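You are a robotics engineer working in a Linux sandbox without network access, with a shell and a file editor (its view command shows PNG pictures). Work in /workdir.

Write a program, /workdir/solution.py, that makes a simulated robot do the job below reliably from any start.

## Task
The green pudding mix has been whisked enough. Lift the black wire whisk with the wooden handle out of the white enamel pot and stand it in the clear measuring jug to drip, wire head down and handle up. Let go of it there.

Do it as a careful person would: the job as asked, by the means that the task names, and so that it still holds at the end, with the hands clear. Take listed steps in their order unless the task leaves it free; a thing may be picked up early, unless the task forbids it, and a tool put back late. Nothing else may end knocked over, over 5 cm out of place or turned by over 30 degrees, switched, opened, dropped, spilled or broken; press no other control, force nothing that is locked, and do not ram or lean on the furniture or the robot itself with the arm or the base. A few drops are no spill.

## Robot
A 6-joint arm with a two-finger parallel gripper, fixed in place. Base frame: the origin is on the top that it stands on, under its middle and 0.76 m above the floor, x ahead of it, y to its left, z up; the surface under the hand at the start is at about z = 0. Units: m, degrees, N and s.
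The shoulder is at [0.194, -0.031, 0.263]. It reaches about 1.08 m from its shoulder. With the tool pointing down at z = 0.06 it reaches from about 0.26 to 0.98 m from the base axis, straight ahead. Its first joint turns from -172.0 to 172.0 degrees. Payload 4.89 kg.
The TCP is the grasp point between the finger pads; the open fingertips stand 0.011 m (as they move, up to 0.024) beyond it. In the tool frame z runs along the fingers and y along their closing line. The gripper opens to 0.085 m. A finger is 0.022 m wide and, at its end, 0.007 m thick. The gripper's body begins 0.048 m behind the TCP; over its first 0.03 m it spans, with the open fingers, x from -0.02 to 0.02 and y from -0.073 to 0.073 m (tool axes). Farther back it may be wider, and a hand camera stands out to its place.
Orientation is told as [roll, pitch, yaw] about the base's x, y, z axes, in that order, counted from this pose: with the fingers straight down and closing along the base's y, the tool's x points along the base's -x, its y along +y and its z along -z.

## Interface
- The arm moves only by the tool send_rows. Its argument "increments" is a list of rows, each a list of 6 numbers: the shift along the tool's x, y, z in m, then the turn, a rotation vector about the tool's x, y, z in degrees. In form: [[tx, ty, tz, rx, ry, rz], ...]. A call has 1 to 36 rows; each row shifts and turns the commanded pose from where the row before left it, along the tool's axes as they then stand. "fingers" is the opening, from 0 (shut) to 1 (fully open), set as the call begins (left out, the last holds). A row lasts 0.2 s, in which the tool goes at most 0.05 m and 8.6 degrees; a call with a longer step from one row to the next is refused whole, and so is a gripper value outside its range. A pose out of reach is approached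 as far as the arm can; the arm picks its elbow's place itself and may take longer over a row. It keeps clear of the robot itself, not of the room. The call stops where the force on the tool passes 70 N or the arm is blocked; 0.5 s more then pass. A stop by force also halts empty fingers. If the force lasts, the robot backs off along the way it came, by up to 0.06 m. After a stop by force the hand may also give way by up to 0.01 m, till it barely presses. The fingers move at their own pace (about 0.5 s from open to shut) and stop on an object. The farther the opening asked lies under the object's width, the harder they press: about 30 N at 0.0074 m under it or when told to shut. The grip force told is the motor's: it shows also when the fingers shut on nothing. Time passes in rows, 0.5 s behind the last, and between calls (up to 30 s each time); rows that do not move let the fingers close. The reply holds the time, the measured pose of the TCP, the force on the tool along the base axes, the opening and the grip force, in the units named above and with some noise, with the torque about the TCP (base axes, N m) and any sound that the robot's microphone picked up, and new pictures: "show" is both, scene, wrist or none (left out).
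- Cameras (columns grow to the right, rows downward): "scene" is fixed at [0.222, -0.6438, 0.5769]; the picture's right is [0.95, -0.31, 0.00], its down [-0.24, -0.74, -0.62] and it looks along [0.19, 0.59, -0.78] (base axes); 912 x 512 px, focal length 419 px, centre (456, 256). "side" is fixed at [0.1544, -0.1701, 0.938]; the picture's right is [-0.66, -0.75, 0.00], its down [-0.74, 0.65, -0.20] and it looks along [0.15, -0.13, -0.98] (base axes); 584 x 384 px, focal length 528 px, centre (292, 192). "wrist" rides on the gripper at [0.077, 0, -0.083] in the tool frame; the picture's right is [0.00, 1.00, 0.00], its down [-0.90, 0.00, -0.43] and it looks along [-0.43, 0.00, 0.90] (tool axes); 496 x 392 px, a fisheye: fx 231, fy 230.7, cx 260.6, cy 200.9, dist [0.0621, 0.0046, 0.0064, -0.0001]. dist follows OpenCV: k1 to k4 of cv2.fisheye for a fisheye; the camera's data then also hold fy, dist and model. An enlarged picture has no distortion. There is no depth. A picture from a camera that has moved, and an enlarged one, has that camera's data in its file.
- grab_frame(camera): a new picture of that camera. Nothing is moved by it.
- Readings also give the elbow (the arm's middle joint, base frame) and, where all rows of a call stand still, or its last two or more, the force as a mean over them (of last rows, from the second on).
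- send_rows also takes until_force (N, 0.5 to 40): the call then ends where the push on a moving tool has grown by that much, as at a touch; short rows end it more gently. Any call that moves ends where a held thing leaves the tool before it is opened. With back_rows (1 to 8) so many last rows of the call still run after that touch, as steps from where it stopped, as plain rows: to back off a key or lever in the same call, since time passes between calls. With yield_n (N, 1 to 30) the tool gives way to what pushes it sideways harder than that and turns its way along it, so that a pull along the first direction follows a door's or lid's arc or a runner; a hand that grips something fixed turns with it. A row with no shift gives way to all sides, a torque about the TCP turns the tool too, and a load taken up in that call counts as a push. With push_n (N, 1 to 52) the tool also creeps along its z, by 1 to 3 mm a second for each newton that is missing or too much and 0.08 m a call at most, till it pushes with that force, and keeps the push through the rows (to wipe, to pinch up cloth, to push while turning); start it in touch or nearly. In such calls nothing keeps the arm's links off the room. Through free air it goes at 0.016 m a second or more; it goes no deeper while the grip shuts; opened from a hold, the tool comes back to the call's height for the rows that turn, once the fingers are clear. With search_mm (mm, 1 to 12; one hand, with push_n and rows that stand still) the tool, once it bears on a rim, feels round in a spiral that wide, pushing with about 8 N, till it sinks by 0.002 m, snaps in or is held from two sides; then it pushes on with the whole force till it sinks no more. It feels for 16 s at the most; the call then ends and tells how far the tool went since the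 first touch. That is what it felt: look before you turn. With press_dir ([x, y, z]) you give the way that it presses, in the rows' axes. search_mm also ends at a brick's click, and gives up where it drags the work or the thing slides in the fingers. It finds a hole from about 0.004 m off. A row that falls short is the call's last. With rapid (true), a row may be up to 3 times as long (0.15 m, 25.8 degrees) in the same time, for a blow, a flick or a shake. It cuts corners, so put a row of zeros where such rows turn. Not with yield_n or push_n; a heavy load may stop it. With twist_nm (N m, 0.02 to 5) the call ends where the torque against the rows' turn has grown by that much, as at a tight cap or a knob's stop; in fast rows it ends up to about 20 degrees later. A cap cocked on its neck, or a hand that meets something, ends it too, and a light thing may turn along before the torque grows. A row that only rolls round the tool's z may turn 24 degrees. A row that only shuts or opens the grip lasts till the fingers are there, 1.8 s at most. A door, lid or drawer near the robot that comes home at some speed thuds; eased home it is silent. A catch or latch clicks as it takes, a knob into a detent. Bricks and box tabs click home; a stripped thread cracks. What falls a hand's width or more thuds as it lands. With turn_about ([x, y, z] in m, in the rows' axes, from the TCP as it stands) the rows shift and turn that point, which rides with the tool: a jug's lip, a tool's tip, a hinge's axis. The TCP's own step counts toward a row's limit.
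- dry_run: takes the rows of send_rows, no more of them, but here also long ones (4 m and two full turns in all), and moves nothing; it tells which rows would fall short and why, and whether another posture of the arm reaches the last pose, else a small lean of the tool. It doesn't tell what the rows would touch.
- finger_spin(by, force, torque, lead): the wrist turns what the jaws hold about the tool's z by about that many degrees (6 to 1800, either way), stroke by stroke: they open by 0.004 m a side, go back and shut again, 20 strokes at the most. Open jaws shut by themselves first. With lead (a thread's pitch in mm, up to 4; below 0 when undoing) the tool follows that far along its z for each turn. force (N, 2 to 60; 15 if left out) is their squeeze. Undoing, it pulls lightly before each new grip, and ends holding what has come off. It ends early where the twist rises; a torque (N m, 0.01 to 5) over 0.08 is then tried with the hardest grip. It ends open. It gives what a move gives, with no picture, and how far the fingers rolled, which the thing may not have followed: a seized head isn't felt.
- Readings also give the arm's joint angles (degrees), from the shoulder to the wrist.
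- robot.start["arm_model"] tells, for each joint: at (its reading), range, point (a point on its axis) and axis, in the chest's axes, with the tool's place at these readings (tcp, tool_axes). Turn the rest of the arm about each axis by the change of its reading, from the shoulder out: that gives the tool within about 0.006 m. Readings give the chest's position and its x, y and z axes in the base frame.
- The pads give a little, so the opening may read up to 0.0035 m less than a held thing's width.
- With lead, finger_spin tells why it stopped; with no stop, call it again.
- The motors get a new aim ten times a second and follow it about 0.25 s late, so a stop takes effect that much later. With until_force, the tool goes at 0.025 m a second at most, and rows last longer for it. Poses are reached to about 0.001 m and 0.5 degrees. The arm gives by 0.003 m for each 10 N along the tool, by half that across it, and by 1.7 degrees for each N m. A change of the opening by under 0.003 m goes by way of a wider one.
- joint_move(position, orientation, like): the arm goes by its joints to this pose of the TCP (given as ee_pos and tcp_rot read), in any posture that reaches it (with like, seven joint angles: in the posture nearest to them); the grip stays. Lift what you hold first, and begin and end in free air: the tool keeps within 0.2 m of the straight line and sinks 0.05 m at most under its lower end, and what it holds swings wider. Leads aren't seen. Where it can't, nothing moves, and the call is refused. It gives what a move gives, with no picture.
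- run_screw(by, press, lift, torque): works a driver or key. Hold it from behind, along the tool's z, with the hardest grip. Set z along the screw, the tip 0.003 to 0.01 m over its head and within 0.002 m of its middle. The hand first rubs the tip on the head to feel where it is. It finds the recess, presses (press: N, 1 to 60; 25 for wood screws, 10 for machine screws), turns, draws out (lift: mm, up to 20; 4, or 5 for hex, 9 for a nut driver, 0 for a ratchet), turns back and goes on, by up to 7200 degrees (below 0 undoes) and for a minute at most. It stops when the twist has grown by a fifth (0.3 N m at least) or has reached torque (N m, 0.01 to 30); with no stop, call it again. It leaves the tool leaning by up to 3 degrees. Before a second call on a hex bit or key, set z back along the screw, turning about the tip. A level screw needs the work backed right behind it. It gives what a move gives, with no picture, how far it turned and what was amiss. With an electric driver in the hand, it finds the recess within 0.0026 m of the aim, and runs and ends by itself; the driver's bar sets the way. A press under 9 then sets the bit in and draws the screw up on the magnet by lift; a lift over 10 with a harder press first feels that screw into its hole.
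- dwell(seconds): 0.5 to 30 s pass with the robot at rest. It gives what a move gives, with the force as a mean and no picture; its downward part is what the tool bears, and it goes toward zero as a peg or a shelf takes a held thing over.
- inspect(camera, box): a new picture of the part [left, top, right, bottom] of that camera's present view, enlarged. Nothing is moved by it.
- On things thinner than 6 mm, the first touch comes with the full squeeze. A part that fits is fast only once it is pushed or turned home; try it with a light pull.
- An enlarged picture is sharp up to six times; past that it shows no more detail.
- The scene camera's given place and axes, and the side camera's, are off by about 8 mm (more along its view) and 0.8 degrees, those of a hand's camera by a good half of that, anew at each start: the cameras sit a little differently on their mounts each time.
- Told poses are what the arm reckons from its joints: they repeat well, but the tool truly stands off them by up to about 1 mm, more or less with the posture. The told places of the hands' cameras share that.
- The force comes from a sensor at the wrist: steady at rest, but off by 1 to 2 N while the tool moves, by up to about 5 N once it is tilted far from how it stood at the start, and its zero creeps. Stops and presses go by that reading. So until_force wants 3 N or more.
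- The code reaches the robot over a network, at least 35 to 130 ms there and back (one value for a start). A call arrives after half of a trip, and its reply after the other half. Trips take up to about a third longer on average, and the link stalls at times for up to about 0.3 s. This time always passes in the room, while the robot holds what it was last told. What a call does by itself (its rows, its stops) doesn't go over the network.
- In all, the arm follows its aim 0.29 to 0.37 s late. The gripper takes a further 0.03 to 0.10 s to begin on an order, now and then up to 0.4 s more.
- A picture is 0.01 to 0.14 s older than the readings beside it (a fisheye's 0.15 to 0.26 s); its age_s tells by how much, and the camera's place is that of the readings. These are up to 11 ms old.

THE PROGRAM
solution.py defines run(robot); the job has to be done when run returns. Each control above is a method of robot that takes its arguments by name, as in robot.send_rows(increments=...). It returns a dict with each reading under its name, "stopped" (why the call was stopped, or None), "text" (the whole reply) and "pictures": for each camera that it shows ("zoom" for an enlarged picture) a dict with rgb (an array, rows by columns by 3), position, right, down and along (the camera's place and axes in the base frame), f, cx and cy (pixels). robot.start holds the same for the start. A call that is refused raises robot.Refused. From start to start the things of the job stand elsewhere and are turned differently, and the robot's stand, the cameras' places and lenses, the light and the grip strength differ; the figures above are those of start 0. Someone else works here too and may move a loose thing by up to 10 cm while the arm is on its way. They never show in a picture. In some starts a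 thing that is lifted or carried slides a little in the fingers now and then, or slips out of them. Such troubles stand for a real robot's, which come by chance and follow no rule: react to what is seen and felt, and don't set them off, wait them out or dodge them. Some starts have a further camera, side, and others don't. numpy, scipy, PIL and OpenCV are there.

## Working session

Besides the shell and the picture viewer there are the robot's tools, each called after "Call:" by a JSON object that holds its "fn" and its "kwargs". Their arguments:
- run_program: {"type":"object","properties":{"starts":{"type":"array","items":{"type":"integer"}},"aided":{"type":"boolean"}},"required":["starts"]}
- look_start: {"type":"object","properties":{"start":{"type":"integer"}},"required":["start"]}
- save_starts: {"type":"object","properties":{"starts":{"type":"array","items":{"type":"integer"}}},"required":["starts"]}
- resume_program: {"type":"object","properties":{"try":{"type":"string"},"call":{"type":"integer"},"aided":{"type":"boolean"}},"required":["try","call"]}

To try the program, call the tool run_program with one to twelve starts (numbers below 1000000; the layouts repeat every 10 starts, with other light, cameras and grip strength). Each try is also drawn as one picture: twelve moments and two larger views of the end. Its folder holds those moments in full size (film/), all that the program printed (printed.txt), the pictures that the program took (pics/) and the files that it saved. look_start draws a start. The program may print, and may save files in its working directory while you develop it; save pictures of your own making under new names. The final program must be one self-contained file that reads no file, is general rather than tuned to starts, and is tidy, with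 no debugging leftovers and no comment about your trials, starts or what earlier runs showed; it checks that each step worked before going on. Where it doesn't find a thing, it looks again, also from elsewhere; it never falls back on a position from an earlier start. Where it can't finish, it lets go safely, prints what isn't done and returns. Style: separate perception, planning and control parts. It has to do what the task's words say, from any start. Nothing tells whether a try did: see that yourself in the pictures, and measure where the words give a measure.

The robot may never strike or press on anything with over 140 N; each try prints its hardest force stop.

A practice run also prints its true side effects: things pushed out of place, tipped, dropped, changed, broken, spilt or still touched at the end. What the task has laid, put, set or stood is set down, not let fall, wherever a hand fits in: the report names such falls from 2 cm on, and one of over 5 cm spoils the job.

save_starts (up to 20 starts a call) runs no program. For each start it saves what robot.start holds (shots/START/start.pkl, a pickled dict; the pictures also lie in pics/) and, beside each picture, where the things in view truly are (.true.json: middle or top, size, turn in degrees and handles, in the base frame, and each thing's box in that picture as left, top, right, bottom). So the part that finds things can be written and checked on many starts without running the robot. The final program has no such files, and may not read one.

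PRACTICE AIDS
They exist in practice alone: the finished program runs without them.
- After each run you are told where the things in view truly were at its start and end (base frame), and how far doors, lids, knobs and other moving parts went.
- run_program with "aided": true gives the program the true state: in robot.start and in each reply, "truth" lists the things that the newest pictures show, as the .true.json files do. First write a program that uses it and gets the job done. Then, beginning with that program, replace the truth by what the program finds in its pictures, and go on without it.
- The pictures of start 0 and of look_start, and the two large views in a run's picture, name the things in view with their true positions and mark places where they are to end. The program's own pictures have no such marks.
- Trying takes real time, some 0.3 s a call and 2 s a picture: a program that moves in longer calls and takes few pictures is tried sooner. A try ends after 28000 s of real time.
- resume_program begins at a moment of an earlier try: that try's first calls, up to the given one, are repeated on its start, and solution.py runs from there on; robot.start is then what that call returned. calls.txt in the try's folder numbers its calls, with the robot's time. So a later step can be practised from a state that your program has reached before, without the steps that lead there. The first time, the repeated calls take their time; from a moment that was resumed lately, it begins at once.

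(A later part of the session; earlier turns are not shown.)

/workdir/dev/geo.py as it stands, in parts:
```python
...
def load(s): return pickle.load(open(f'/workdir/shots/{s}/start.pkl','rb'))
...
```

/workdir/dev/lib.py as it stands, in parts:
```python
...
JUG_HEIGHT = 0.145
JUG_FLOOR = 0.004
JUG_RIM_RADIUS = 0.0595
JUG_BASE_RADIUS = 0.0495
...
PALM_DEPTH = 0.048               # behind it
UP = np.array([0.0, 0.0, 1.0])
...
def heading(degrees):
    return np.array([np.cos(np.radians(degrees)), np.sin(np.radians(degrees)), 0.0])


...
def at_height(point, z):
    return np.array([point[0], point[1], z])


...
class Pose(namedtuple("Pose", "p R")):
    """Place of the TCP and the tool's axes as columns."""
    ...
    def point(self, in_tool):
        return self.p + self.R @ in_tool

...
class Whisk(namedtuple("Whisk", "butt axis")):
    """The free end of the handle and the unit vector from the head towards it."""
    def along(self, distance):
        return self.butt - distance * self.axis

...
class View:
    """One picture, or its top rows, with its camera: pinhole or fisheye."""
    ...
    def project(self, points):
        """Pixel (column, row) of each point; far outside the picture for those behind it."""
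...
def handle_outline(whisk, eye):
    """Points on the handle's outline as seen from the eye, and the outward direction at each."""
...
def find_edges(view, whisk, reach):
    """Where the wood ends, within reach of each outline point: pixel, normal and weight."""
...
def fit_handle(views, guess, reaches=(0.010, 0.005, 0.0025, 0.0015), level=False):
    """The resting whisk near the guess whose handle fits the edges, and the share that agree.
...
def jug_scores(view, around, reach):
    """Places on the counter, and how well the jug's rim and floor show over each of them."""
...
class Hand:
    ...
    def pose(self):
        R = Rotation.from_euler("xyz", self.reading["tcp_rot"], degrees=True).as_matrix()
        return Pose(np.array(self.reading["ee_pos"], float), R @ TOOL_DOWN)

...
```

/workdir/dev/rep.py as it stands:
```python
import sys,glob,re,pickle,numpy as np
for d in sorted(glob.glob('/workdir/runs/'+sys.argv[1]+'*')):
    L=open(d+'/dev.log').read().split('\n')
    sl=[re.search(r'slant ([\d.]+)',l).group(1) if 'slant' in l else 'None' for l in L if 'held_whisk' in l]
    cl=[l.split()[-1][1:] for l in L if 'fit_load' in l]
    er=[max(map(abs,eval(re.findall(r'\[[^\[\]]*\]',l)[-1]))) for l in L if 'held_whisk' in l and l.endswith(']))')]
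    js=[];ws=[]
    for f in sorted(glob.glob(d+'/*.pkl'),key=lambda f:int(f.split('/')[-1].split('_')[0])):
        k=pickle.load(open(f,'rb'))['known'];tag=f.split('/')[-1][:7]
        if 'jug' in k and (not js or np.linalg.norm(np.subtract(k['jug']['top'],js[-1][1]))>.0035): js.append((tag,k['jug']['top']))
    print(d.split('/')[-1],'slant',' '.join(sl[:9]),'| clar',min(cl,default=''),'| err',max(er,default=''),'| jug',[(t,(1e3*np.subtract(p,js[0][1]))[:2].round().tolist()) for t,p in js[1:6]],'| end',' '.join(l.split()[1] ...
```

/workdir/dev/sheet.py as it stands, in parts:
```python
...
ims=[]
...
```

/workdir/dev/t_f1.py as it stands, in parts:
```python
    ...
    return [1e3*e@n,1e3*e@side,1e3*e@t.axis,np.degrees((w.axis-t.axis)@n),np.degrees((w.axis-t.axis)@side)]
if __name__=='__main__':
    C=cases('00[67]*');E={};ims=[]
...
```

Call:
{"fn": "run_program", "kwargs": {"starts": [0,1,2,3,4,5,6,7,8,9], "aided": true}}

```text
start 0: the program ran to its end; ended at 80 s after 45 calls; force stops 0; side effects: none; picture: runs/015_start0/film.png
truly, at the start (base frame, m): whisk middle [0.326, -0.075, 0.083], turned -112.0 degrees; jug top [0.242, -0.437, 0.004], turned -94.0 degrees; measuring jug middle [0.241, -0.452, 0.073], turned -94.0 degrees; kitchen scale middle [0.24, -0.735, 0.009], turned -90.0 degrees; kitchen scale tare button middle [0.154, -0.79, 0.019], slid to -0.0 (shut 0.0, open 0.002)
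truly, at the end (base frame, m): whisk middle [0.207, -0.453, 0.141], turned -153.0 degrees; jug top [0.242, -0.437, 0.004], turned -94.0 degrees; measuring jug middle [0.241, -0.451, 0.073], turned -94.0 degrees
truly, parts that move: kitchen scale tare button slides from 0 (shut) to 2 (open) mm: -0 at the start, -0 to -0 on the way, -0 at the end; agar box flap turns from 0 (shut) to 150 (open) degrees: -0 at the start, -0 to -0 on the way, -0 at the end; agar box flap turns from 0 (shut) to 150 (open) degrees: -0 at the start, -0 to -0 on the way, -0 at the end; agar box flap turns from 0 (shut) to 150 (open) degrees: 110 at the start, 110 to 110 on the way, 110 at the end; dial turns from 0 (shut) to 355 (open) degrees: 0 at the start, 0 to 0 on the way, 0 at the end
Done: the whisk stands in the jug, head down, and the hand is clear.

start 1: the program ran to its end; ended at 80 s after 45 calls; force stops 0; side effects: none; picture: runs/015_start1/film.png
truly, at the start (base frame, m): whisk middle [0.532, 0.246, 0.083], turned -157.0 degrees; jug top [0.281, 0.285, 0.004], turned -135.0 degrees; measuring jug middle [0.27, 0.275, 0.073], turned -135.0 degrees; spoon middle [0.475, 0.444, 0.009], turned -132.0 degrees; enamel pot middle [0.588, 0.295, 0.046], turned -135.0 degrees
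truly, at the end (base frame, m): whisk middle [0.286, 0.247, 0.141], turned -86.0 degrees; jug top [0.281, 0.286, 0.004], turned -135.0 degrees; measuring jug middle [0.271, 0.276, 0.073], turned -135.0 degrees; enamel pot middle [0.588, 0.295, 0.046], turned -135.0 degrees
Done: the whisk stands in the jug, head down, and the hand is clear.

start 2: the program ran to its end; ended at 82 s after 43 calls; force stops 0; side effects: none; picture: runs/015_start2/film.png
truly, at the start (base frame, m): whisk middle [0.517, 0.261, 0.083], turned -157.0 degrees; jug top [0.265, 0.301, 0.004], turned -135.0 degrees; enamel pot middle [0.572, 0.311, 0.046], turned -135.0 degrees; yellow pudding cup middle [0.758, -0.051, 0.023], turned -135.0 degrees; orange pudding cup middle [0.694, -0.12, 0.023], turned -118.0 degrees; lid middle [0.859, 0.011, 0.087], turned -123.0 degrees; red pudding cup middle [0.625, -0.184, 0.023], turned -101.0 degrees; pandan essence bottle middle [0.859, 0.011, 0.045], turned -123.0 degrees; blue pudding cup middle [0.817, -0.138, 0.023], turned -84.0 degrees; white pudding cup middle [0.748, -0.202, 0.023], turned -67.0 degrees; agar box flap middle [0.937, 0.138, 0.075], turned to -0.0 degrees (shut 0.0, open 150.0); agar box flap middle [0.931, -0.068, 0.092], turned to 110.0 degrees (shut 0.0, open 150.0); measuring jug middle [0.255, 0.29, 0.073], turned -135.0 degrees; lid middle [0.583, -0.364, 0.201], turned -135.0 degrees
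truly, at the end (base frame, m): whisk middle [0.266, 0.262, 0.14], turned -90.0 degrees; jug top [0.265, 0.301, 0.004], turned -135.0 degrees; measuring jug middle [0.255, 0.291, 0.073], turned -135.0 degrees
truly, parts that move: agar box flap turns from 0 (shut) to 150 (open) degrees: -0 at the start, -0 to -0 on the way, -0 at the end; agar box flap turns from 0 (shut) to 150 (open) degrees: 110 at the start, 110 to 110 on the way, 110 at the end; agar box flap turns from 0 (shut) to 150 (open) degrees: -0 at the start, -0 to -0 on the way, -0 at the end
Done: the whisk stands in the jug, head down, and the hand is clear.

start 3: the program ran to its end; ended at 77 s after 45 calls; force stops 0; side effects: none; picture: runs/015_start3/film.png
truly, at the start (base frame, m): whisk middle [0.448, 0.013, 0.083], turned -67.0 degrees; jug top [0.577, -0.215, 0.004], turned -131.0 degrees; lid middle [0.484, 0.364, 0.087], turned -33.0 degrees; enamel pot middle [0.399, 0.068, 0.046], turned -45.0 degrees; pandan essence bottle middle [0.484, 0.364, 0.045], turned -33.0 degrees; agar box flap middle [0.357, 0.442, 0.075], turned to -0.0 degrees (shut 0.0, open 150.0); yellow pudding cup middle [0.546, 0.263, 0.023], turned -45.0 degrees; box of agar powder middle [0.359, 0.444, 0.038], turned -45.0 degrees; agar box flap middle [0.563, 0.436, 0.092], turned to 110.0 degrees (shut 0.0, open 150.0); lid middle [0.484, 0.484, 0.064], turned -45.0 degrees; orange pudding cup middle [0.615, 0.199, 0.023], turned -28.0 degrees; empty agar box middle [0.548, 0.421, 0.038], turned -45.0 degrees; lid middle [0.392, 0.548, 0.119], turned -45.0 degrees; blue pudding cup middle [0.634, 0.322, 0.023], turned 6.0 degrees; salt jar middle [0.484, 0.484, 0.034], turned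 -45.0 degrees; sugar jar middle [0.392, 0.548, 0.062], turned -45.0 degrees
truly, at the end (base frame, m): whisk middle [0.587, -0.248, 0.136], turned -77.0 degrees; jug top [0.577, -0.212, 0.004], turned -130.0 degrees; measuring jug middle [0.567, -0.223, 0.073], turned -130.0 degrees; lid middle [0.849, -0.205, 0.194], turned -70.0 degrees
truly, parts that move: agar box flap turns from 0 (shut) to 150 (open) degrees: -0 at the start, -0 to -0 on the way, -0 at the end; agar box flap turns from 0 (shut) to 150 (open) degrees: 110 at the start, 110 to 110 on the way, 110 at the end; dial turns from 0 (shut) to 355 (open) degrees: 0 at the start, 0 to 0 on the way, 0 at the end; kitchen scale tare button slides from 0 (shut) to 2 (open) mm: -0 at the start, -0 to -0 on the way, -0 at the end
Done: the whisk stands in the jug, head down, and the hand is clear.

start 4: the program ran to its end; ended at 92 s after 52 calls; force stops 0; side effects: none; picture: runs/015_start4/film.png
truly, at the start (base frame, m): whisk middle [0.199, -0.579, 0.083], turned 113.0 degrees; jug top [0.079, -0.286, 0.004], turned -8.0 degrees; spoon middle [0.397, -0.522, 0.009], turned 138.0 degrees; measuring jug middle [0.094, -0.288, 0.073], turned -8.0 degrees
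truly, at the end (base frame, m): whisk middle [0.079, -0.247, 0.141], turned 89.0 degrees; jug top [0.079, -0.286, 0.004], turned -8.0 degrees; measuring jug middle [0.094, -0.288, 0.073], turned -8.0 degrees
truly, parts that move: kitchen scale tare button slides from 0 (shut) to 2 (open) mm: -0 at the start, -0 to -0 on the way, -0 at the end
Done: the whisk stands in the jug, head down, and the hand is clear.

start 5: the program ran to its end; ended at 80 s after 45 calls; force stops 0; side effects: none; picture: runs/015_start5/film.png
truly, at the start (base frame, m): whisk middle [0.234, -0.695, 0.083], turned 113.0 degrees; jug top [0.129, -0.337, 0.004], turned -130.0 degrees; measuring jug middle [0.12, -0.348, 0.073], turned -130.0 degrees; spoon middle [0.433, -0.638, 0.009], turned 138.0 degrees; enamel pot middle [0.284, -0.75, 0.046], turned 135.0 degrees
truly, at the end (base frame, m): whisk middle [0.092, -0.327, 0.14], turned 161.0 degrees; jug top [0.13, -0.338, 0.004], turned -130.0 degrees; measuring jug middle [0.12, -0.349, 0.073], turned -130.0 degrees
truly, parts that move: agar box flap turns from 0 (shut) to 150 (open) degrees: -0 at the start, -0 to -0 on the way, -0 at the end; kitchen scale tare button slides from 0 (shut) to 2 (open) mm: -0 at the start, -0 to -0 on the way, -0 at the end
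Done: the whisk stands in the jug, head down, and the hand is clear.

start 6: the program ran to its end; ended at 81 s after 45 calls; force stops 0; side effects: none; picture: runs/015_start6/film.png
truly, at the start (base frame, m): whisk middle [0.672, 0.211, 0.083], turned -157.0 degrees; jug top [0.43, 0.007, 0.004], turned 145.0 degrees; measuring jug middle [0.418, 0.015, 0.073], turned 145.0 degrees; red pudding cup middle [0.625, -0.184, 0.023], turned -101.0 degrees; orange pudding cup middle [0.694, -0.12, 0.023], turned -118.0 degrees; lid middle [0.29, -0.353, 0.194], turned -160.0 degrees; dial middle [0.435, -0.322, 0.048], turned to 0.0 degrees (shut 0.0, open 355.0); lid middle [0.583, -0.364, 0.201], turned -135.0 degrees; yellow pudding cup middle [0.758, -0.051, 0.023], turned -135.0 degrees; kitchen timer middle [0.435, -0.322, 0.017], turned -135.0 degrees; enamel pot middle [0.727, 0.26, 0.046], turned -135.0 degrees; coconut milk bottle middle [0.29, -0.353, 0.099], turned -160.0 degrees; long life milk carton middle [0.583, -0.364, 0.102], turned -135.0 degrees
truly, at the end (base frame, m): whisk middle [0.393, -0.002, 0.141], turned -166.0 degrees; jug top [0.431, 0.007, 0.004], turned 145.0 degrees; measuring jug middle [0.419, 0.015, 0.073], turned 145.0 degrees
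truly, parts that move: dial turns from 0 (shut) to 355 (open) degrees: 0 at the start, 0 to 0 on the way, 0 at the end; agar box flap turns from 0 (shut) to 150 (open) degrees: -0 at the start, -0 to -0 on the way, -0 at the end; agar box flap turns from 0 (shut) to 150 (open) degrees: -0 at the start, -0 to -0 on the way, -0 at the end; agar box flap turns from 0 (shut) to 150 (open) degrees: 110 at the start, 110 to 110 on the way, 110 at the end
Done: the whisk stands in the jug, head down, and the hand is clear.

start 7: the program ran to its end; ended at 171 s after 88 calls; force stops 0; side effects: none; picture: runs/015_start7/film.png
truly, at the start (base frame, m): whisk middle [0.219, -0.559, 0.083], turned 113.0 degrees; jug top [0.141, -0.285, 0.004], turned -131.0 degrees; lid middle [0.011, -0.859, 0.087], turned 147.0 degrees; agar box flap middle [-0.068, -0.931, 0.092], turned to 110.0 degrees (shut 0.0, open 150.0); yellow pudding cup middle [-0.051, -0.758, 0.023], turned 135.0 degrees; blue pudding cup middle [-0.139, -0.817, 0.023], turned -174.0 degrees; pandan essence bottle middle [0.011, -0.859, 0.045], turned 147.0 degrees; orange pudding cup middle [-0.12, -0.694, 0.023], turned 152.0 degrees; empty agar box middle [-0.053, -0.916, 0.038], turned 135.0 degrees; white pudding cup middle [-0.202, -0.748, 0.023], turned -157.0 degrees; lid middle [0.011, -0.979, 0.064], turned 135.0 degrees; red pudding cup middle [-0.184, -0.625, 0.023], turned 169.0 degrees; purple pudding cup middle [-0.272, -0.684, 0.023], turned -140.0 degrees; salt jar middle [0.011, -0.979, 0.034], turned 135.0 degrees; agar box flap middle [0.138, -0.937, 0.075], turned to -0.0 degrees (shut 0.0, open 150.0); lid middle [-0.364, -0.583, 0.201], turned 135.0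 degrees
truly, at the end (base frame, m): whisk middle [0.103, -0.275, 0.14], turned 165.0 degrees; jug top [0.141, -0.285, 0.004], turned -131.0 degrees; measuring jug middle [0.132, -0.296, 0.073], turned -131.0 degrees
truly, parts that move: agar box flap turns from 0 (shut) to 150 (open) degrees: 110 at the start, 110 to 110 on the way, 110 at the end; agar box flap turns from 0 (shut) to 150 (open) degrees: -0 at the start, -0 to -0 on the way, -0 at the end
Setback: the hand was stopped on its way.
Done: the whisk stands in the jug, head down, and the hand is clear.

start 8: the program ran to its end; ended at 76 s after 43 calls; force stops 0; side effects: none; picture: runs/015_start8/film.png
truly, at the start (base frame, m): whisk middle [0.499, 0.279, 0.083], turned -157.0 degrees; jug top [0.296, 0.133, 0.004], turned -126.0 degrees; measuring jug middle [0.287, 0.121, 0.073], turned -126.0 degrees; enamel pot middle [0.554, 0.328, 0.046], turned -135.0 degrees; spoon middle [0.442, 0.477, 0.009], turned -132.0 degrees
truly, at the end (base frame, m): whisk middle [0.277, 0.1, 0.134], turned -124.0 degrees; jug top [0.296, 0.133, 0.004], turned -126.0 degrees; measuring jug middle [0.287, 0.121, 0.073], turned -126.0 degrees
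Done: the whisk stands in the jug, head down, and the hand is clear.

start 9: the program ran to its end; ended at 80 s after 44 calls; force stops 0; side effects: none; picture: runs/015_start9/film.png
truly, at the start (base frame, m): whisk middle [0.15, 0.383, 0.083], turned -22.0 degrees; jug top [0.52, 0.192, 0.004], turned -119.0 degrees; lid middle [-0.11, 0.665, 0.119], turned 0.0 degrees; agar box flap middle [-0.06, 0.565, 0.075], turned to -0.0 degrees (shut 0.0, open 150.0); lid middle [0.085, 0.6, 0.087], turned 12.0 degrees; lid middle [0.0, 0.685, 0.064], turned 0.0 degrees; agar box flap middle [0.09, 0.706, 0.092], turned to 110.0 degrees (shut 0.0, open 150.0); box of agar powder middle [-0.06, 0.568, 0.038], turned 0.0 degrees; sugar jar middle [-0.11, 0.665, 0.062], turned 0.0 degrees; pandan essence bottle middle [0.085, 0.6, 0.045], turned 12.0 degrees; salt jar middle [0.0, 0.685, 0.034], turned 0.0 degrees; empty agar box middle [0.09, 0.685, 0.038], turned 0.0 degrees; enamel pot middle [0.076, 0.387, 0.046], turned 0.0 degrees; yellow pudding cup middle [0.2, 0.572, 0.023], turned 0.0 degrees; banana slice middle [-0.236, 0.501, 0.008], turned -94.0 degrees; banana slice middle [-0.224, 0.468, 0.008], turned -174.0 degrees
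truly, at the end (base frame, m): whisk middle [0.546, 0.165, 0.141], turned -45.0 degrees; jug top [0.52, 0.193, 0.004], turned -120.0 degrees; measuring jug middle [0.512, 0.18, 0.073], turned -120.0 degrees
truly, parts that move: agar box flap turns from 0 (shut) to 150 (open) degrees: -0 at the start, -0 to -0 on the way, -0 at the end; agar box flap turns from 0 (shut) to 150 (open) degrees: 110 at the start, 110 to 110 on the way, 110 at the end; kitchen scale tare button slides from 0 (shut) to 2 (open) mm: -0 at the start, -0 to -0 on the way, -0 at the end; dial turns from 0 (shut) to 355 (open) degrees: 0 at the start, 0 to 0 on the way, 0 at the end; agar box flap turns from 0 (shut) to 150 (open) degrees: 110 at the start, 110 to 110 on the way, 110 at the end
Done: the whisk stands in the jug, head down, and the hand is clear.
```

```bash
cd /workdir; python3 dev/rep.py 015; cat runs/015_start7/dev.log | cut -c1-220 | head -70
```

```text
015_start0 slant 27.8 27.6 27.7 27.8 27.7 | clar .17 | err 3.1 | jug [] | end s23.2/.87 t22.9/.85 t22.9/.74 s61.1/.93 []
015_start1 slant 35.2 35.5 35.5 35.5 35.4 | clar .18 | err 2.8 | jug [] | end s30.0/.93 t30.0/.74 t30.1/.85 s65.1/.87 []
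015_start2 slant 36.6 36.6 36.8 36.5 36.5 | clar .14 | err 3.3 | jug [] | end s26.2/.90 t26.2/.52 t26.2/.56 s61.9/.76 []
015_start3 slant 30.7 30.9 31.0 30.9 30.9 | clar .16 | err 2.3 | jug [] | end s28.3/.98 t28.3/.67 t28.4/.69 s60.2/.55 []
015_start4 slant 44.8 44.8 44.8 44.8 44.9 | clar .15 | err 2.2 | jug [] | end s23.3/.93 t23.4/.94 t23.5/.98 s63.1/.79 []
015_start5 slant 32.1 28.9 29.0 29.0 28.9 | clar .16 | err 2.7 | jug [] | end s29.6/.90 t29.6/.78 t29.6/.81 s64.2/.69 []
015_start6 slant 34.6 31.3 31.1 31.1 31.2 | clar .19 | err 2.7 | jug [] | end s29.5/.85 t29.5/.93 t29.6/.89 s64.1/.84 []
015_start7 slant 46.0 45.2 45.2 45.1 44.9 45.0 | clar .12 | err 5.1 | jug [] | end s20.0/.59 t20.0/.61 t20.0/.79 s60.5/.67 ['Setback: the hand was stopped on its way.']
015_start8 slant 36.2 36.2 36.4 36.1 36.4 | clar .12 | err 3.5 | jug [] | end s22.3/.72 t22.3/.80 t22.3/.78 s60.1/.84 []
015_start9 slant 25.3 27.1 27.0 27.1 27.1 | clar .18 | err 3.2 | jug [] | end s25.9/.91 t25.9/.67 t26.1/.78 s60.5/.83 []
  move rise 12 t 3.3 [0.0303, -0.7835, 0.32] F [-0.4, 0.4, -0.7] gap 0.0853  
01 mount_offset 0.2s [-1.5, 0.3, -1.8]
03 sight_whisk 0.7s ('elev 22.8', [3.1, 2.9, -4.1], ([0.219, -0.559, 0.083], 113.0, 25))
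  move find_whisk 13 t 7.9 [0.2329, -0.4632, 0.3366] F [-0.3, -0.2, 0.1] gap 0.0853  
04 mount_offset 0.3s [-1.5, 0.0, -1.8]
  move find_whisk 7 t 10.4 [0.172, -0.4283, 0.3371] F [0.2, 0.6, -0.3] gap 0.0853  
05 mount_offset 0.4s [-1.5, -0.3, -1.8]
05 survey_whisk 1.2s (('elev 20.0', [2.2, -1.0, -5.4], ([0.219, -0.559, 0.083], 113.0, 25)), 'agree 0.59')
08 sight_jug 2.5s ([0.144, -0.29], [3.4, -5.3])
  move find_jug 12 t 18.2 [0.2006, -0.2899, 0.3372] F [0.2, 0.0, -0.2] gap 0.0853  
09 locate_jug 0.1s ([0.141, -0.286], [-0.1, -0.8])
  move approach_whisk 24 t 24.2 [0.1926, -0.364, 0.2869] F [0.0, 0.0, 0.8] gap 0.0853  
  move approach_whisk 24 t 29.8 [0.1853, -0.4321, 0.1976] F [0.2, -0.2, 1.7] gap 0.0853  
10 track_whisk 0.2s (('elev 20.0', [1.8, -2.9, -5.3], ([0.219, -0.559, 0.083], 113.0, 25)), 'agree 0.61')
10 locate_jug 0.1s None
12 sight_jug 0.2s None
  move pick_up 3 t 32.2 [0.1852, -0.4322, 0.1977] F [0.1, -0.2, 1.7] gap 0.0521  
  move pick_up 6 t 34.2 [0.1806, -0.4432, 0.1791] F [0.2, 0.0, 1.4] gap 0.0521  
  move pick_up 14 t 37.7 [0.1802, -0.4692, 0.1146] F [0.0, 0.2, 1.6] gap 0.0521  
13 track_whisk 0.2s (('elev 20.0', [1.6, -2.5, -5.2], ([0.219, -0.559, 0.083], 113.0, 25)), 'agree 0.79')
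  move pick_up 1 t 38.9 [0.1802, -0.4691, 0.1145] F [-0.1, -0.2, 1.7] gap 0.0521  
  move pick_up 3 t 40.5 [0.1803, -0.4691, 0.1147] F [0.2, -0.4, 1.9] gap 0.024  
  move pick_up 17 t 44.6 [0.194, -0.5021, 0.3916] F [-0.1, 0.2, -1.6] gap 0.024  
14 fit_load 0.7s clarity 0.14
14 held_whisk 0.7s ([-27.3, -0.5, -34.5], 'slant 46.0', 'tip', [190.0, -1.2, 175.2], ('elev 44.0', [0.9, 1.3, -5.1]))
14 plan_placing 0.2s Placing(yaw=120, lean_to=120, first_lean=np.float64(23.008080284388207), stand_off=array([ 0.055     , -0.09526279,  0.        ]))
  move bring_to_jug 11 t 48.6 [0.1524, -0.3082, 0.4252] F [-0.3, -0.8, -1.6] gap 0.024  
15 fit_load 0.7s clarity 0.14
15 held_whisk 0.7s ([-25.9, -0.1, -38.5], 'slant 45.2', 'tip', [188.2, -1.2, 174.5], ('elev 67.8', [0.7, 2.7, -2.2]))
15 locate_jug 0.1s None
18 sight_jug 2.4s ([0.144, -0.293], [2.7, -7.9])
  move bring_to_jug 7 t 54.3 [0.1798, -0.3563, 0.4674] F [-0.3, 0.7, -0.7] gap 0.024  
19 locate_jug 0.1s None
  move bring_to_jug 15 t 58.4 [0.2201, -0.5782, 0.4675] F [0.2, 0.7, -0.8] gap 0.024  
22 sight_jug 2.4s None
  move bring_to_jug 15 t 64.8 [0.1934, -0.6126, 0.4667] F [0.0, 0.4, -0.8] gap 0.024  
25 sight_jug 2.4s None
  move bring_to_jug 28 t 73.8 [0.1748, -0.6165, 0.4666] F [0.0, 0.1, -0.3] gap 0.024  
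  move bring_to_jug 28 t 80.2 [0.1971, -0.2854, 0.4674] F [-0.3, -0.4, -0.6] gap 0.024  
28 sight_jug 2.0s None
  move bring_to_jug 26 t 88.3 [0.2066, -0.4347, 0.4669] F [-0.2, 0.6, -1.1] gap 0.024  
  move bring_to_jug 26 t 94.3 [0.2129, -0.2859, 0.4677] F [-0.1, 0.3, -0.9] gap 0.024  
31 sight_jug 2.1s None
  move bring_to_jug 28 t 103.0 [0.2029, -0.4975, 0.467] F [0.0, 0.2, -0.7] gap 0.024  
  move bring_to_jug 28 t 109.4 [0.1456, -0.3748, 0.4673] F [0.2, -0.1, -0.8] gap 0.024  
34 sight_jug 2.5s None
  move bring_to_jug 20 t 116.9 [0.1602, -0.4798, 0.4667] F [-0.1, 0.2, -0.9] gap 0.024  
  move bring_to_jug 20 t 121.7 [0.0621, -0.4397, 0.4673] F [0.2, 0.0, -0.8] gap 0.024  
37 sight_jug 2.4s None
  move bring_to_jug 15 t 127.1 [0.0055, -0.4592, 0.4675] F [0.3, 0.5, -0.8] gap 0.024  
PRINT Setback: the hand was stopped on its way.
37 plan_placing 0.2s Placing(yaw=165, lean_to=165, first_lean=np.float64(22.57832403680091), stand_off=array([ 0.04648801, -0.09969386,  0.        ]))
  move bring_to_jug 24 t 132.8 [0.1044, -0.3629, 0.4232] F [0.3, -1.0, -0.5] gap 0.024  
38 fit_load 0.6s clarity 0.13
38 held_whisk 0.6s ([-25.8, -0.0, -38.7], 'slant 45.2', 'tip', [188.4, -1.5, 174.2], ('elev 67.3', [-1.2, 1.4, -2.6]))
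38 locate_jug 0.1s ([0.141, -0.285], [0.4, -0.3])
  move lower_into_jug 11 t 136.6 [0.1322, -0.2824, 0.432] F [0.2, -3.0, -0.2] gap 0.024  
39 fit_load 0.7s clarity 0.12
39 held_whisk 0.7s ([-25.0, 0.0, -38.6], 'slant 45.1', 'tip', [188.9, -1.4, 174.6], ('elev 89.8', [-1.5, 1.6, -2.0]))
39 locate_jug 0.1s None
41 sight_jug 0.1s ([0.144, -0.289], [2.9, -3.8])
  move lower_into_jug 6 t 139.7 [0.1318, -0.282, 0.4322] F [0.1, -2.8, -0.3] gap 0.024  
  move lower_into_jug 26 t 145.6 [0.1308, -0.2826, 0.3078] F [0.0, -2.7, -0.2] gap 0.024  
42 fit_load 0.6s clarity 0.15
42 held_whisk 0.6s ([-24.9, -0.6, -40.1], 'slant 44.9', 'tip', [188.3, -1.4, 173.7], ('elev 89.7', [-1.2, 1.6, -1.3]))
42 locate_jug 0.1s None
44 sight_jug 0.1s ([0.144, -0.289], [2.9, -3.8])
  move lower_into_jug 5 t 148.5 [0.1308, -0.2826, 0.2868] F [0.3, -3.1, -0.2] gap 0.024  
  move lower_into_jug 19 t 151.8 [0.1304, -0.2827, 0.2586] F [0.2, -2.7, 1.5] gap 0.024 stopped in row 14: the force on the tool changed by as much as was asked; the commanded pose now lies on the row's line, as far alon
45 fit_load 0.7s clarity 0.16
```

View /workdir/runs/015_start7/film.png

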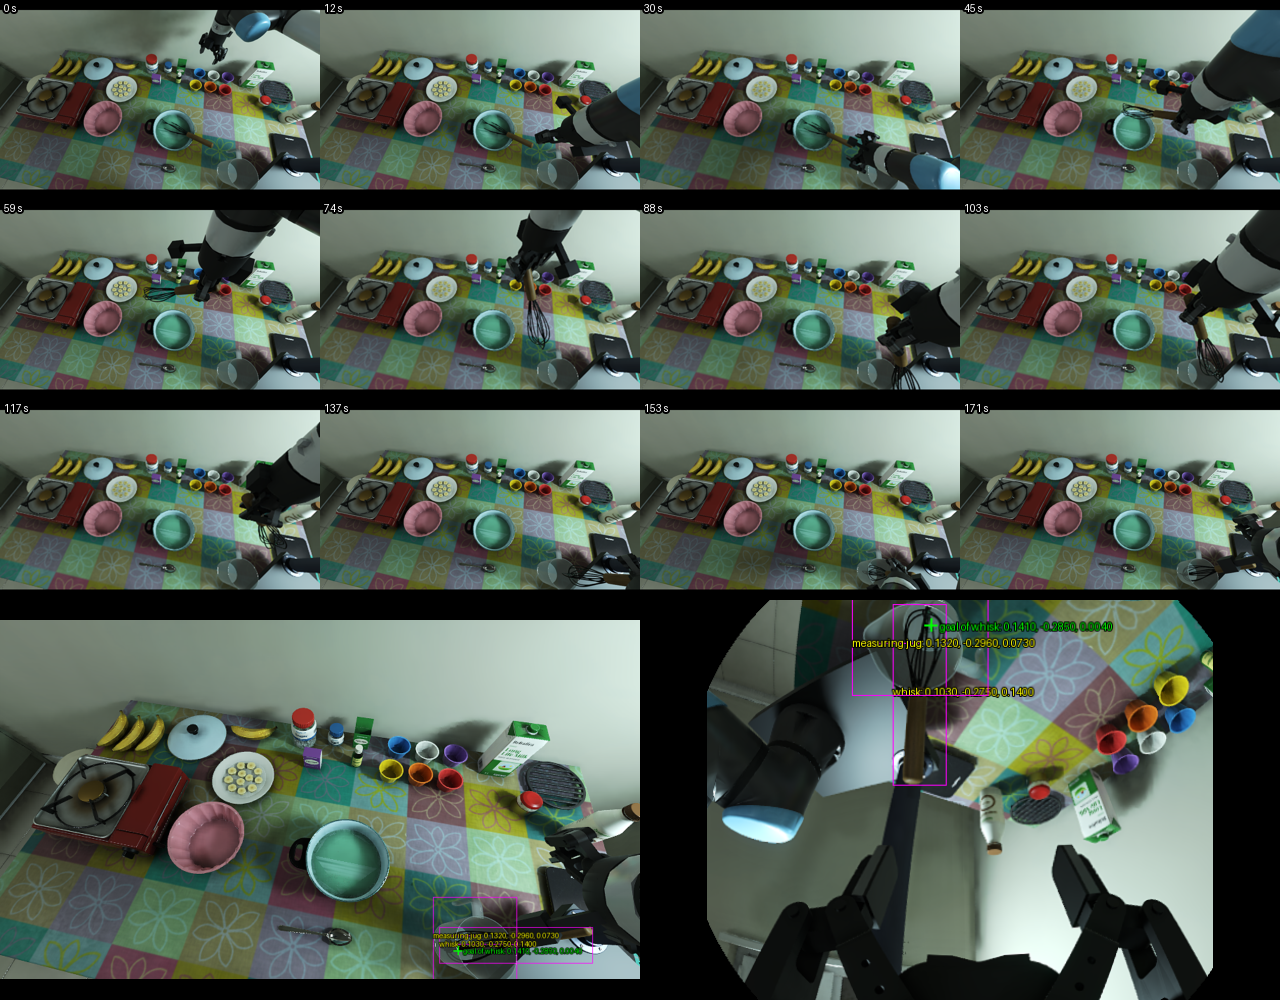

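```bash
cd /workdir/dev; cat sheet.py; cat t_tr.py; cat > t_j5.py <<'E'
import sys,pickle,glob,numpy as np,cv2
from lib import *
d=sys.argv[1]; ims=[]
for n in sys.argv[2:]:
    f=glob.glob(f'/workdir/runs/{d}/{n}_*.pkl')[0]; r=pickle.load(open(f,'rb')); st=r['state']
    name=list(r['pictures'])[0]; pic=r['pictures'][name]
    v=View(pic,st['offset'] if name=='wrist' else np.zeros(3))
    t=np.array(r['known']['jug']['top']); t[2]=0
    places,sc=jug_scores(v,t,0.15)
    b=np.unravel_index(sc.argmax(),sc.shape)
    near=np.linalg.norm(places-t,axis=2)<0.006
    print(n,'best',sc[b].round(2),(places[b]-t).round(3),'true',sc[near].max().round(2))
    im=np.array(pic['rgb']).copy(); im=cv2.resize(im,None,fx=1.6,fy=1.6,interpolation=cv2.INTER_CUBIC)
    for z,R in ((JUG_HEIGHT,JUG_RIM_RADIUS),(JUG_FLOOR,JUG_BASE_RADIUS)):
        for a in range(0,360,20):
            p=v.project(at_height(t+R*heading(a),z))*1.6; cv2.circle(im,tuple(int(x) for x in p),1,(255,0,0),-1)
    ims.append(im)
cv2.imwrite('v.png',np.hstack(ims)[...,::-1])
E
python3 t_j5.py 015_start7 15 19
```

```text
import sys,glob,cv2,numpy as np
out=sys.argv[1];cols=int(sys.argv[2]);fs=sys.argv[3:]
ims=[]
for f in fs:
    i=cv2.imread(f);s=min(496/i.shape[1],392/i.shape[0]);i=cv2.resize(i,None,fx=s,fy=s,interpolation=cv2.INTER_AREA)
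    c=np.zeros((392,496,3),np.uint8);c[:i.shape[0],:i.shape[1]]=i[:392,:496]
    cv2.putText(c,f.split('/')[-1][:-4],(4,14),0,.5,(0,255,255),1);ims.append(c)
while len(ims)%cols: ims.append(ims[0]*0)
cv2.imwrite(out,np.vstack([np.hstack(ims[i:i+cols]) for i in range(0,len(ims),cols)]))
import sys,pickle,glob
from lib import *
np.set_printoptions(precision=2,suppress=True,linewidth=200)
rng=np.random.default_rng(0)
def vw(d):
    st=d['state'];pose=Pose(*st['pose']);pic=d['pictures']['wrist']
    palm=View(pic,st['offset']).project(pose.point([0.022,0,-PALM_DEPTH]));return View(pic,st['offset'],rows=int(palm[1]))
P={'approach':[],'pick_up':[]};N={'approach':[],'pick_up':[]}
for r in sorted(glob.glob('/workdir/runs/0'+sys.argv[1]+'_*')):
    g=sorted(glob.glob(r+'/*pick_up_wrist.pkl'))
    if len(g)<2: continue
    st=pickle.load(open(g[1],'rb'))['state']; W=Whisk(*st['whisk'])
    for tag,f in (('approach',sorted(glob.glob(r+'/*approach_whisk_wrist.pkl'))[0]),('pick_up',g[0])):
        v=vw(pickle.load(open(f,'rb')))
        def best(e): return max(fit_handle([v],e,re,level=True)[1] for re in ((0.004,0.002,0.0015),(0.012,0.005,0.0025,0.0015)))
        P[tag].append(best(W._replace(butt=W.butt+rng.normal(0,.002,3))))
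        N[tag]+=[best(W._replace(butt=W.butt+rng.uniform(.035,.1)*heading(bearing(W.axis)+rng.choice([-1,1])*rng.uniform(50,130)))) for _ in range(3)]
for t in P: print(t,'pos',np.sort(P[t])[:8],np.median(P[t]),'neg',np.sort(N[t])[-6:])
15 best 0.24 [0.003 0.001 0.   ] true 0.24
19 best 0.21 [-0.133 -0.137  0.   ] true 0.1
```

View /workdir/dev/v.png

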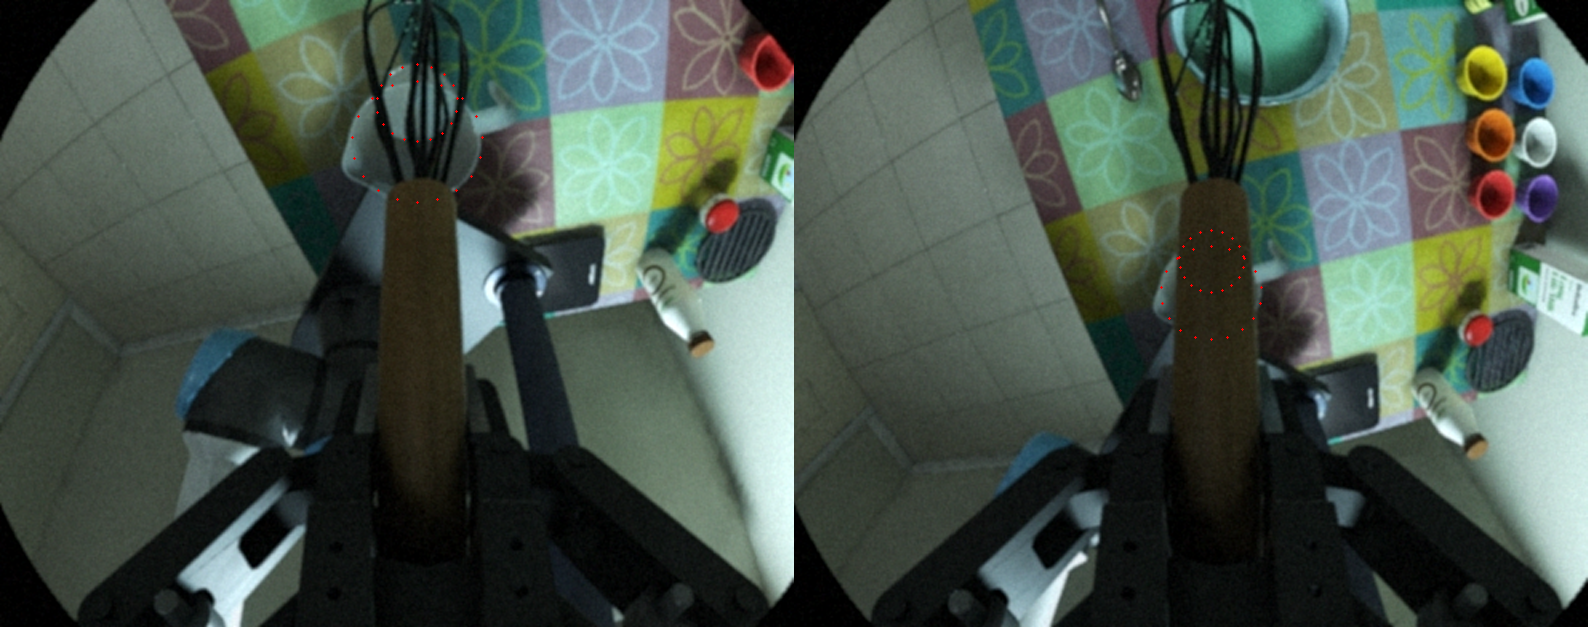

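```bash
cd /workdir/dev; cat > t_st.py <<'E'
import sys,pickle,glob
import lib
from lib import *
np.set_printoptions(precision=1,suppress=True,linewidth=200)
def vw(d,off=None):
    st=d['state'];pose=Pose(*st['pose']);pic=d['pictures']['wrist'];off=st['offset'] if off is None else off
    palm=View(pic,off).project(pose.point([0.022,0,-PALM_DEPTH]));return View(pic,off,rows=int(palm[1]))
def pairs(prefix):
    for r in sorted(glob.glob('/workdir/runs/'+prefix+'*')):
        fs=sorted(glob.glob(r+'/*.pkl'),key=lambda f:int(f.split('/')[-1].split('_')[0]))
        fw=[f for f in fs if 'find_whisk_wrist' in f]
        ds=[pickle.load(open(f,'rb')) for f in fw]
        for a,b in zip(ds,ds[1:]):
            if abs(np.linalg.norm(a['state']['pose'][0]-b['state']['pose'][0])-0.07)<0.003:
                nxt=pickle.load(open(fs[fs.index(fw[[id(x) for x in ds].index(id(b))])+1],'rb'))
                off=nxt['state']['offset']
                yield r.split('/')[-1],[vw(a,off),vw(b,off)],Whisk(*a['state']['whisk']),b['known']['whisk']
def truth(t):
    ax=heading(t['yaw'])*np.cos(np.radians(t['tilt']))+UP*np.sin(np.radians(t['tilt']))
    return ax
if __name__=='__main__':
  for name,views,rough,t in pairs(sys.argv[1]):
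    out=[]
    for vs in (views,views[:1],views[1:]):
        w,a=fit_handle(vs,rough); out.append('%.1f %s hov %.0f a%.2f'%(w.elevation,1e3*(w.along(.15)-t['centre']),1e3*w.hovering,a))
    print(name,t['tilt'],' | '.join(out))
E
python3 t_st.py 015
```

```text
015_start0 25 23.8 [ 0.4 -1.4 -5.6] hov -4 a0.86 | 20.8 [ 0.9 -0.3 -7.7] hov -0 a0.93 | 25.1 [ 1.1 -2.8  0.8] hov 0 a0.94
015_start1 25 14.4 [  3.1   0.6 -20.7] hov -0 a0.23 | 14.8 [  2.5   2.5 -19.8] hov 0 a0.26 | 20.8 [ 0.8 -2.  -7.8] hov 0 a0.22
015_start2 25 26.2 [-3.5  1.1 -9.7] hov -13 a0.91 | 21.1 [-1.8  1.8 -7.2] hov -0 a0.78 | 21.2 [-2.2  0.7 -7. ] hov -0 a0.85
015_start3 25 28.3 [  1.9  -0.7 -12.9] hov -20 a0.98 | 21.5 [ 0.9  1.2 -6.4] hov -0 a0.98 | 21.4 [-0.3  1.  -6.5] hov -0 a0.94
015_start4 25 23.3 [-0.3 -1.1  0. ] hov 3 a0.94 | 25.2 [-0.1 -0.6  1. ] hov 0 a0.98 | 25.1 [-1.2 -1.5  0.8] hov -0 a0.89
015_start5 25 28.6 [ -2.5   0.  -11.4] hov -19 a0.91 | 21.4 [-0.3 -1.7 -6.5] hov -0 a0.91 | 21.1 [-1.3 -1.7 -7.1] hov -0 a0.96
015_start6 25 29.5 [ -2.   -1.6 -13.4] hov -22 a0.91 | 20.5 [-1.3  3.6 -8.2] hov 0 a0.46 | 20.7 [ 0.4 -0.1 -8. ] hov -0 a0.93
015_start7 25 20.2 [ 2.  -1.3 -4.7] hov 4 a0.63 | 25.9 [2.3 1.1 2.3] hov 0 a0.85 | 26.0 [-1.1  0.2  2.6] hov 0 a0.83
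015_start8 25 20.7 [-0.6  2.7 -8.1] hov -0 a0.36 | 20.7 [-0.2  2.9 -7.9] hov 0 a0.39 | 19.5 [  1.8  -7.1 -10.2] hov 0 a0.63
015_start9 25 25.9 [ 0.3 -0.8 -8. ] hov -10 a0.92 | 21.3 [-1.1 -0.  -6.8] hov -0 a0.94 | 22.1 [-0.8 -0.1 -5.2] hov -0 a0.94
```

```bash
cd /workdir; for d in runs/009* runs/013* runs/014*; do echo $d $(grep -E "elev" $d/dev.log | grep -v -E "sight_whisk|held_whisk" | head -3 | sed -E 's/.*(elev [0-9.-]+).,( \[[^]]*\])?.*/\1\2/'); done; diff dev/bak2/p1_whisk.py dev/p1_whisk.py | head -220
```

```text
runs/009_start101 elev 21.3 [1.0, 1.8, -6.7] elev 24.9 [0.1, 1.7, 0.1] elev 25.1 [-0.4, 1.3, 0.7]
runs/009_start103 elev 25.2 [1.1, -2.5, 0.8] elev 24.6 [1.3, -0.6, -1.0] elev 25.2 [0.3, -1.3, 0.8]
runs/009_start106 elev 21.6 [1.1, 3.4, -6.2] elev 24.7 [0.0, 1.7, 0.1] elev 24.8 [-0.2, 2.1, 0.1]
runs/009_start109 elev 23.0 [2.0, -1.0, -3.5] elev 25.2 [0.4, -1.0, 0.3] elev 25.4 [0.4, -0.7, 1.1]
runs/009_start110 elev 23.1 [3.1, 0.9, -3.3] elev 25.0 [1.3, -2.0, -0.4] elev 25.4 [0.4, -1.5, 1.1]
runs/009_start111 elev 22.0 [3.7, 0.3, -5.4] elev 25.4 [1.4, -0.0, 1.0] elev 25.4 [0.8, 0.1, 1.3]
runs/009_start112 elev 22.6 [1.5, -3.4, -4.3] elev 25.2 [0.2, -1.6, 0.7] elev 25.3 [-0.3, -0.1, 1.0]
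runs/009_start113 elev 22.0 [-1.2, -0.0, -5.5] elev 24.7 [-1.5, -0.4, -0.3] elev 25.1 [-0.9, 0.0, 0.7]
runs/009_start114 elev 25.5 [0.7, 1.6, 1.6] elev 24.9 [0.5, 0.7, 0.2] elev 25.3 [1.8, 1.0, 1.2]
runs/009_start115 elev 25.0 [-0.7, 0.1, 0.6] elev 24.9 [-0.2, -0.2, -0.3] elev 25.1 [0.6, 0.8, 0.6]
runs/009_start116 elev 21.5 [1.5, -1.6, -6.3] elev 24.9 [-0.5, -1.2, 0.2] elev 25.3 [-0.5, -0.3, 1.0]
runs/009_start117 elev 25.4 [-0.7, 2.0, 1.3] elev 24.5 [0.1, 1.2, -0.6] elev 25.1 [0.3, 1.7, 0.5]
runs/013_start200 elev 22.5 [-2.7, 1.3, -4.3] elev 25.5 [-2.0, 0.5, 1.5] elev 25.3 [-1.3, 1.2, 1.1]
runs/013_start203 elev 26.0 [-0.8, -0.1, 2.5] elev 25.4 [0.2, 0.4, 1.2] elev 25.0 [-0.4, 0.6, 0.5]
runs/013_start204 elev 25.7 [-0.5, 0.2, 1.8] elev 25.0 [0.6, -0.3, 0.5] elev 25.3 [0.3, -0.2, 1.0]
runs/013_start208 elev 25.8 [-0.8, 1.2, 2.1] elev 24.8 [0.1, 1.8, -0.1] elev 25.3 [-0.4, 1.2, 1.1]
runs/013_start316 elev 24.9 [0.9, -2.0, 0.3] elev 25.1 [0.6, -1.5, 0.1] elev 25.2 [-0.5, -0.9, 0.8]
runs/013_start329 elev 21.0 [-4.4, -0.1, -7.4] elev 25.5 [0.6, 0.5, 1.5] elev 25.3 [-0.1, 0.0, 1.1]
runs/014_start203 elev 25.8 [-0.5, 0.1, 2.1] elev 25.7 [0.2, -0.2, 2.0] elev 25.1 [-0.3, 0.9, 0.8]
runs/014_start208 elev 25.8 [-0.7, 1.3, 2.1] elev 25.0 [-0.1, 1.5, 0.4] elev 25.3 [-0.4, 1.2, 1.0]
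runs/014_start311 elev 23.2 [1.1, 0.7, -3.1] elev 25.2 [0.8, 0.2, 0.7] elev 25.4 [0.2, 0.6, 1.1]
runs/014_start322 elev 22.3 [-1.3, 2.3, -4.7] elev 24.6 [-1.1, 2.1, -0.6] elev 25.1 [-1.3, 1.9, 0.5]
runs/014_start330 elev 19.0 [-0.1, -1.3, -11.3] elev 25.2 [-1.9, 0.3, 0.7] elev 25.1 [-0.8, 0.1, 0.7]
runs/014_start335 elev 25.6 [1.1, 2.3, 1.7] elev 25.4 [1.3, 1.5, 0.6] elev 25.5 [1.1, 1.7, 1.5]
runs/014_start357 elev 25.1 [-2.6, -0.9, 0.7] elev 25.3 [-1.0, -1.0, 1.2] elev 25.2 [-0.4, 0.0, 0.9]
runs/014_start363 elev 21.3 [-0.5, -0.6, -6.8] elev 24.4 [0.1, 0.1, -0.9] elev 25.0 [-0.3, 0.5, 0.5]
26,27c26,31
< def whisks_on_bar(view, ends, half):
<     """For either end as the butt, the whisk that fits a bar and best rests on something."""
---
> def whisks_on_bar(views, ends, half):
>     """For either end as the butt, the whisk that fits a bar in the first of the views.
> 
>     It best rests on something, and lies on wood in the other views too.
>     """
>     view = views[0]
43c47,51
<                   + 9.0 * (hovering < -0.04) + np.interp(axes[:, 2], (-0.8, -0.65, -0.3, -0.1), (20, 2, 2, 0)))
---
>                   + 9.0 * (hovering < -0.04) + np.interp(axes[:, 2], (-0.9, -0.75, -0.3, -0.1), (20, 2, 2, 0)))
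>         spines = whisks.along(np.linspace(0.0, HANDLE_LENGTH, 10)[:, None, None])
>         for other in views[1:]:
>             cover = other.sample(cv2.GaussianBlur(other.wood, (0, 0), half / 2), other.project(spines)).mean(axis=0)
>             misfit += 30.0 * (cover[misfit < 25.0].max(initial=0.0) - cover)
45c53
<         if misfit[best] < 10.0:
---
>         if misfit[best] < 5.0 + 5.0 * len(views):
110,113c118,124
< def fit_handle(view, guess, reaches=(0.010, 0.005, 0.0025, 0.0015)):
<     """The resting whisk near the guess whose handle fits the edges, and the share that agree."""
<     middle = guess.along(HANDLE_LENGTH / 2)
<     sideways = unit(np.cross(guess.axis, middle - view.position))
---
> def fit_handle(views, guess, reaches=(0.010, 0.005, 0.0025, 0.0015), level=False):
>     """The resting whisk near the guess whose handle fits the edges, and the share that agree.
> 
>     With level, the height of either end is already known from the guess.
>     """
>     middle, ends = guess.along(HANDLE_LENGTH / 2), np.array([[0.0], [HANDLE_LENGTH]])
>     sideways = unit(np.cross(guess.axis, middle - views[0].position))
115c126,127
<     play = np.array([0.05, 0.05, 0.05, 0.5, 0.5])
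---
>     pixel = views[0].pixel_size(middle)
>     play = np.array([0.05, 0.05, 0.05, 0.5, 0.5, 0.002])
118c130
<         axis = unit(guess.axis + x[3:] @ frame[:2])
---
>         axis = unit(guess.axis + x[3:5] @ frame[:2])
121,123d132
<     def outline(x):
<         return view.project(handle_outline(varied(x), view.position)[0])
< 
125c134,136
<         return np.sum((outline(x) - edges) * normals, axis=1)
---
>         """In pixels; the last parameter allows for edges that all show a little too far out."""
>         outlines = [view.project(handle_outline(varied(x), view.position)[0]) for view in views]
>         return np.sum((np.vstack(outlines) - edges) * normals, axis=1) + 100.0 * x[5]
128,129c139,142
<         return np.r_[slack * np.arcsinh(errors(x) / slack) * weights, x / play,
<                      3.0 * np.arcsinh(varied(x).hovering / 0.005)]
---
>         whisk = varied(x)
>         height = ((whisk.along(ends) - guess.along(ends))[:, 2] / 0.0007 if level
>                   else 3.0 * np.arcsinh(whisk.hovering / 0.005) / len(views) ** 2)
>         return np.r_[slack * np.arcsinh(errors(x) / slack) * weights, x / play, height]
131c144
<     x = np.zeros(5)
---
>     x = np.zeros(6)
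133,135c146,147
<         shown = view.shows(outline(x), 5.0)
<         edges, normals, weights = find_edges(view, varied(x), reach)
<         weights, slack = weights * shown, max(0.4, 0.1 * reach / view.pixel_size(middle))
---
>         edges, normals, weights = map(np.concatenate, zip(*(find_edges(view, varied(x), reach) for view in views)))
>         slack = max(0.4, 0.1 * reach / pixel)
137,138c149,150
<     tolerance = max(0.7, 0.0008 / view.pixel_size(middle))
<     agreeing = (np.abs(errors(x)) < tolerance) & (weights > 0.15)
---
>     shown = views[0].shows(edges, 5.0)
>     agreeing = (np.abs(errors(x)) < max(0.7, 0.0008 / pixel)) & (weights > 0.15)
142,143c154,156
< def whisk_sightings(view):
<     """(score from 0 to 1, roughly placed whisk) for all that could be the whisk at rest."""
---
> def whisk_sightings(views):
>     """(score from 0 to 1, roughly placed whisk) for all in the first view that could be the whisk."""
>     view = views[0]
148,149c161,162
<         for whisk in whisks_on_bar(view, ends, half) if clarity > 0.2 else ():
<             fitted, agreement = fit_handle(view, whisk, (0.006, 0.003))
---
>         for whisk in whisks_on_bar(views, ends, half) if clarity > 0.2 else ():
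>             fitted, agreement = fit_handle(views, whisk, (0.006, 0.003))
153c166
< def sight_whisk(views):
---
> def sight_whisk(views, ruled_out=()):
155,156c168,187
<     sightings = [sighting for view in views for sighting in whisk_sightings(view)]
<     return max([(0.34, None)] + sightings, key=lambda sighting: sighting[0])[1]
---
>     sightings = [(score, whisk) for view in views for score, whisk in whisk_sightings([view])
>                  if all(flat_distance(whisk.butt, place) > 0.04 for place in ruled_out)]
>     return max([(0.3, None)] + sightings, key=lambda sighting: sighting[0])[1]
> 
> 
> def survey_whisk(views, expected):
>     """The resting whisk as two views of the hand camera place it, or None."""
>     guesses = [expected] + [whisk for pair in (views, views[::-1])
>                             for score, whisk in whisk_sightings(pair) if score > 0.1]
>     scored = [(agreement * min(max(wire_evidence(view, whisk) for view in views), 0.5), whisk)
>               for whisk, agreement in (fit_handle(views, guess) for guess in guesses)]
>     return max([(0.18, None)] + scored, key=lambda option: option[0])[1]
> 
> 
> def track_whisk(view, expected):
>     """The resting whisk, if one view shows it close to where it is expected."""
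>     fits = [fit_handle([view], expected, reaches, level=True)
>             for reaches in ((0.004, 0.002, 0.0015), (0.012, 0.005, 0.0025, 0.0015))]
>     whisk, agreement = max(fits, key=lambda fit: fit[1])
>     return whisk if agreement > 0.35 else None
```

```bash
cd /workdir/dev; cat > t_st2.py <<'E'
from t_st import *
ims=[]
for name,views,rough,t in pairs('015'):
    if name[-1] not in sys.argv[1]: continue
    ax=truth(t); W=Whisk(np.array(t['centre'])+0.15*ax,ax)
    w,a=fit_handle(views,rough)
    row=[]
    for v in views:
        c=v.project(W.along(0.06)); S=5; x0,y0=int(c[0]-35),int(c[1]-65)
        im=cv2.resize(v.rgb[y0:y0+130,x0:x0+70].astype(np.uint8),None,fx=S,fy=S,interpolation=cv2.INTER_CUBIC)
        e,n,wt=find_edges(v,w,0.0015)
        for p in v.project(handle_outline(W,v.position)[0]): cv2.circle(im,tuple(((p-[x0,y0])*S).astype(int).tolist()),1,(0,0,255),-1)
        for p,k in zip(e,wt): cv2.circle(im,tuple(((p-[x0,y0])*S).astype(int).tolist()),2 if k>.15 else 0,(255,0,0),-1)
        row.append(im)
    ims+=row
cv2.imwrite('v.png',np.hstack(ims)[...,::-1])
E
python3 t_st2.py 36
```

```text
(no output)
```

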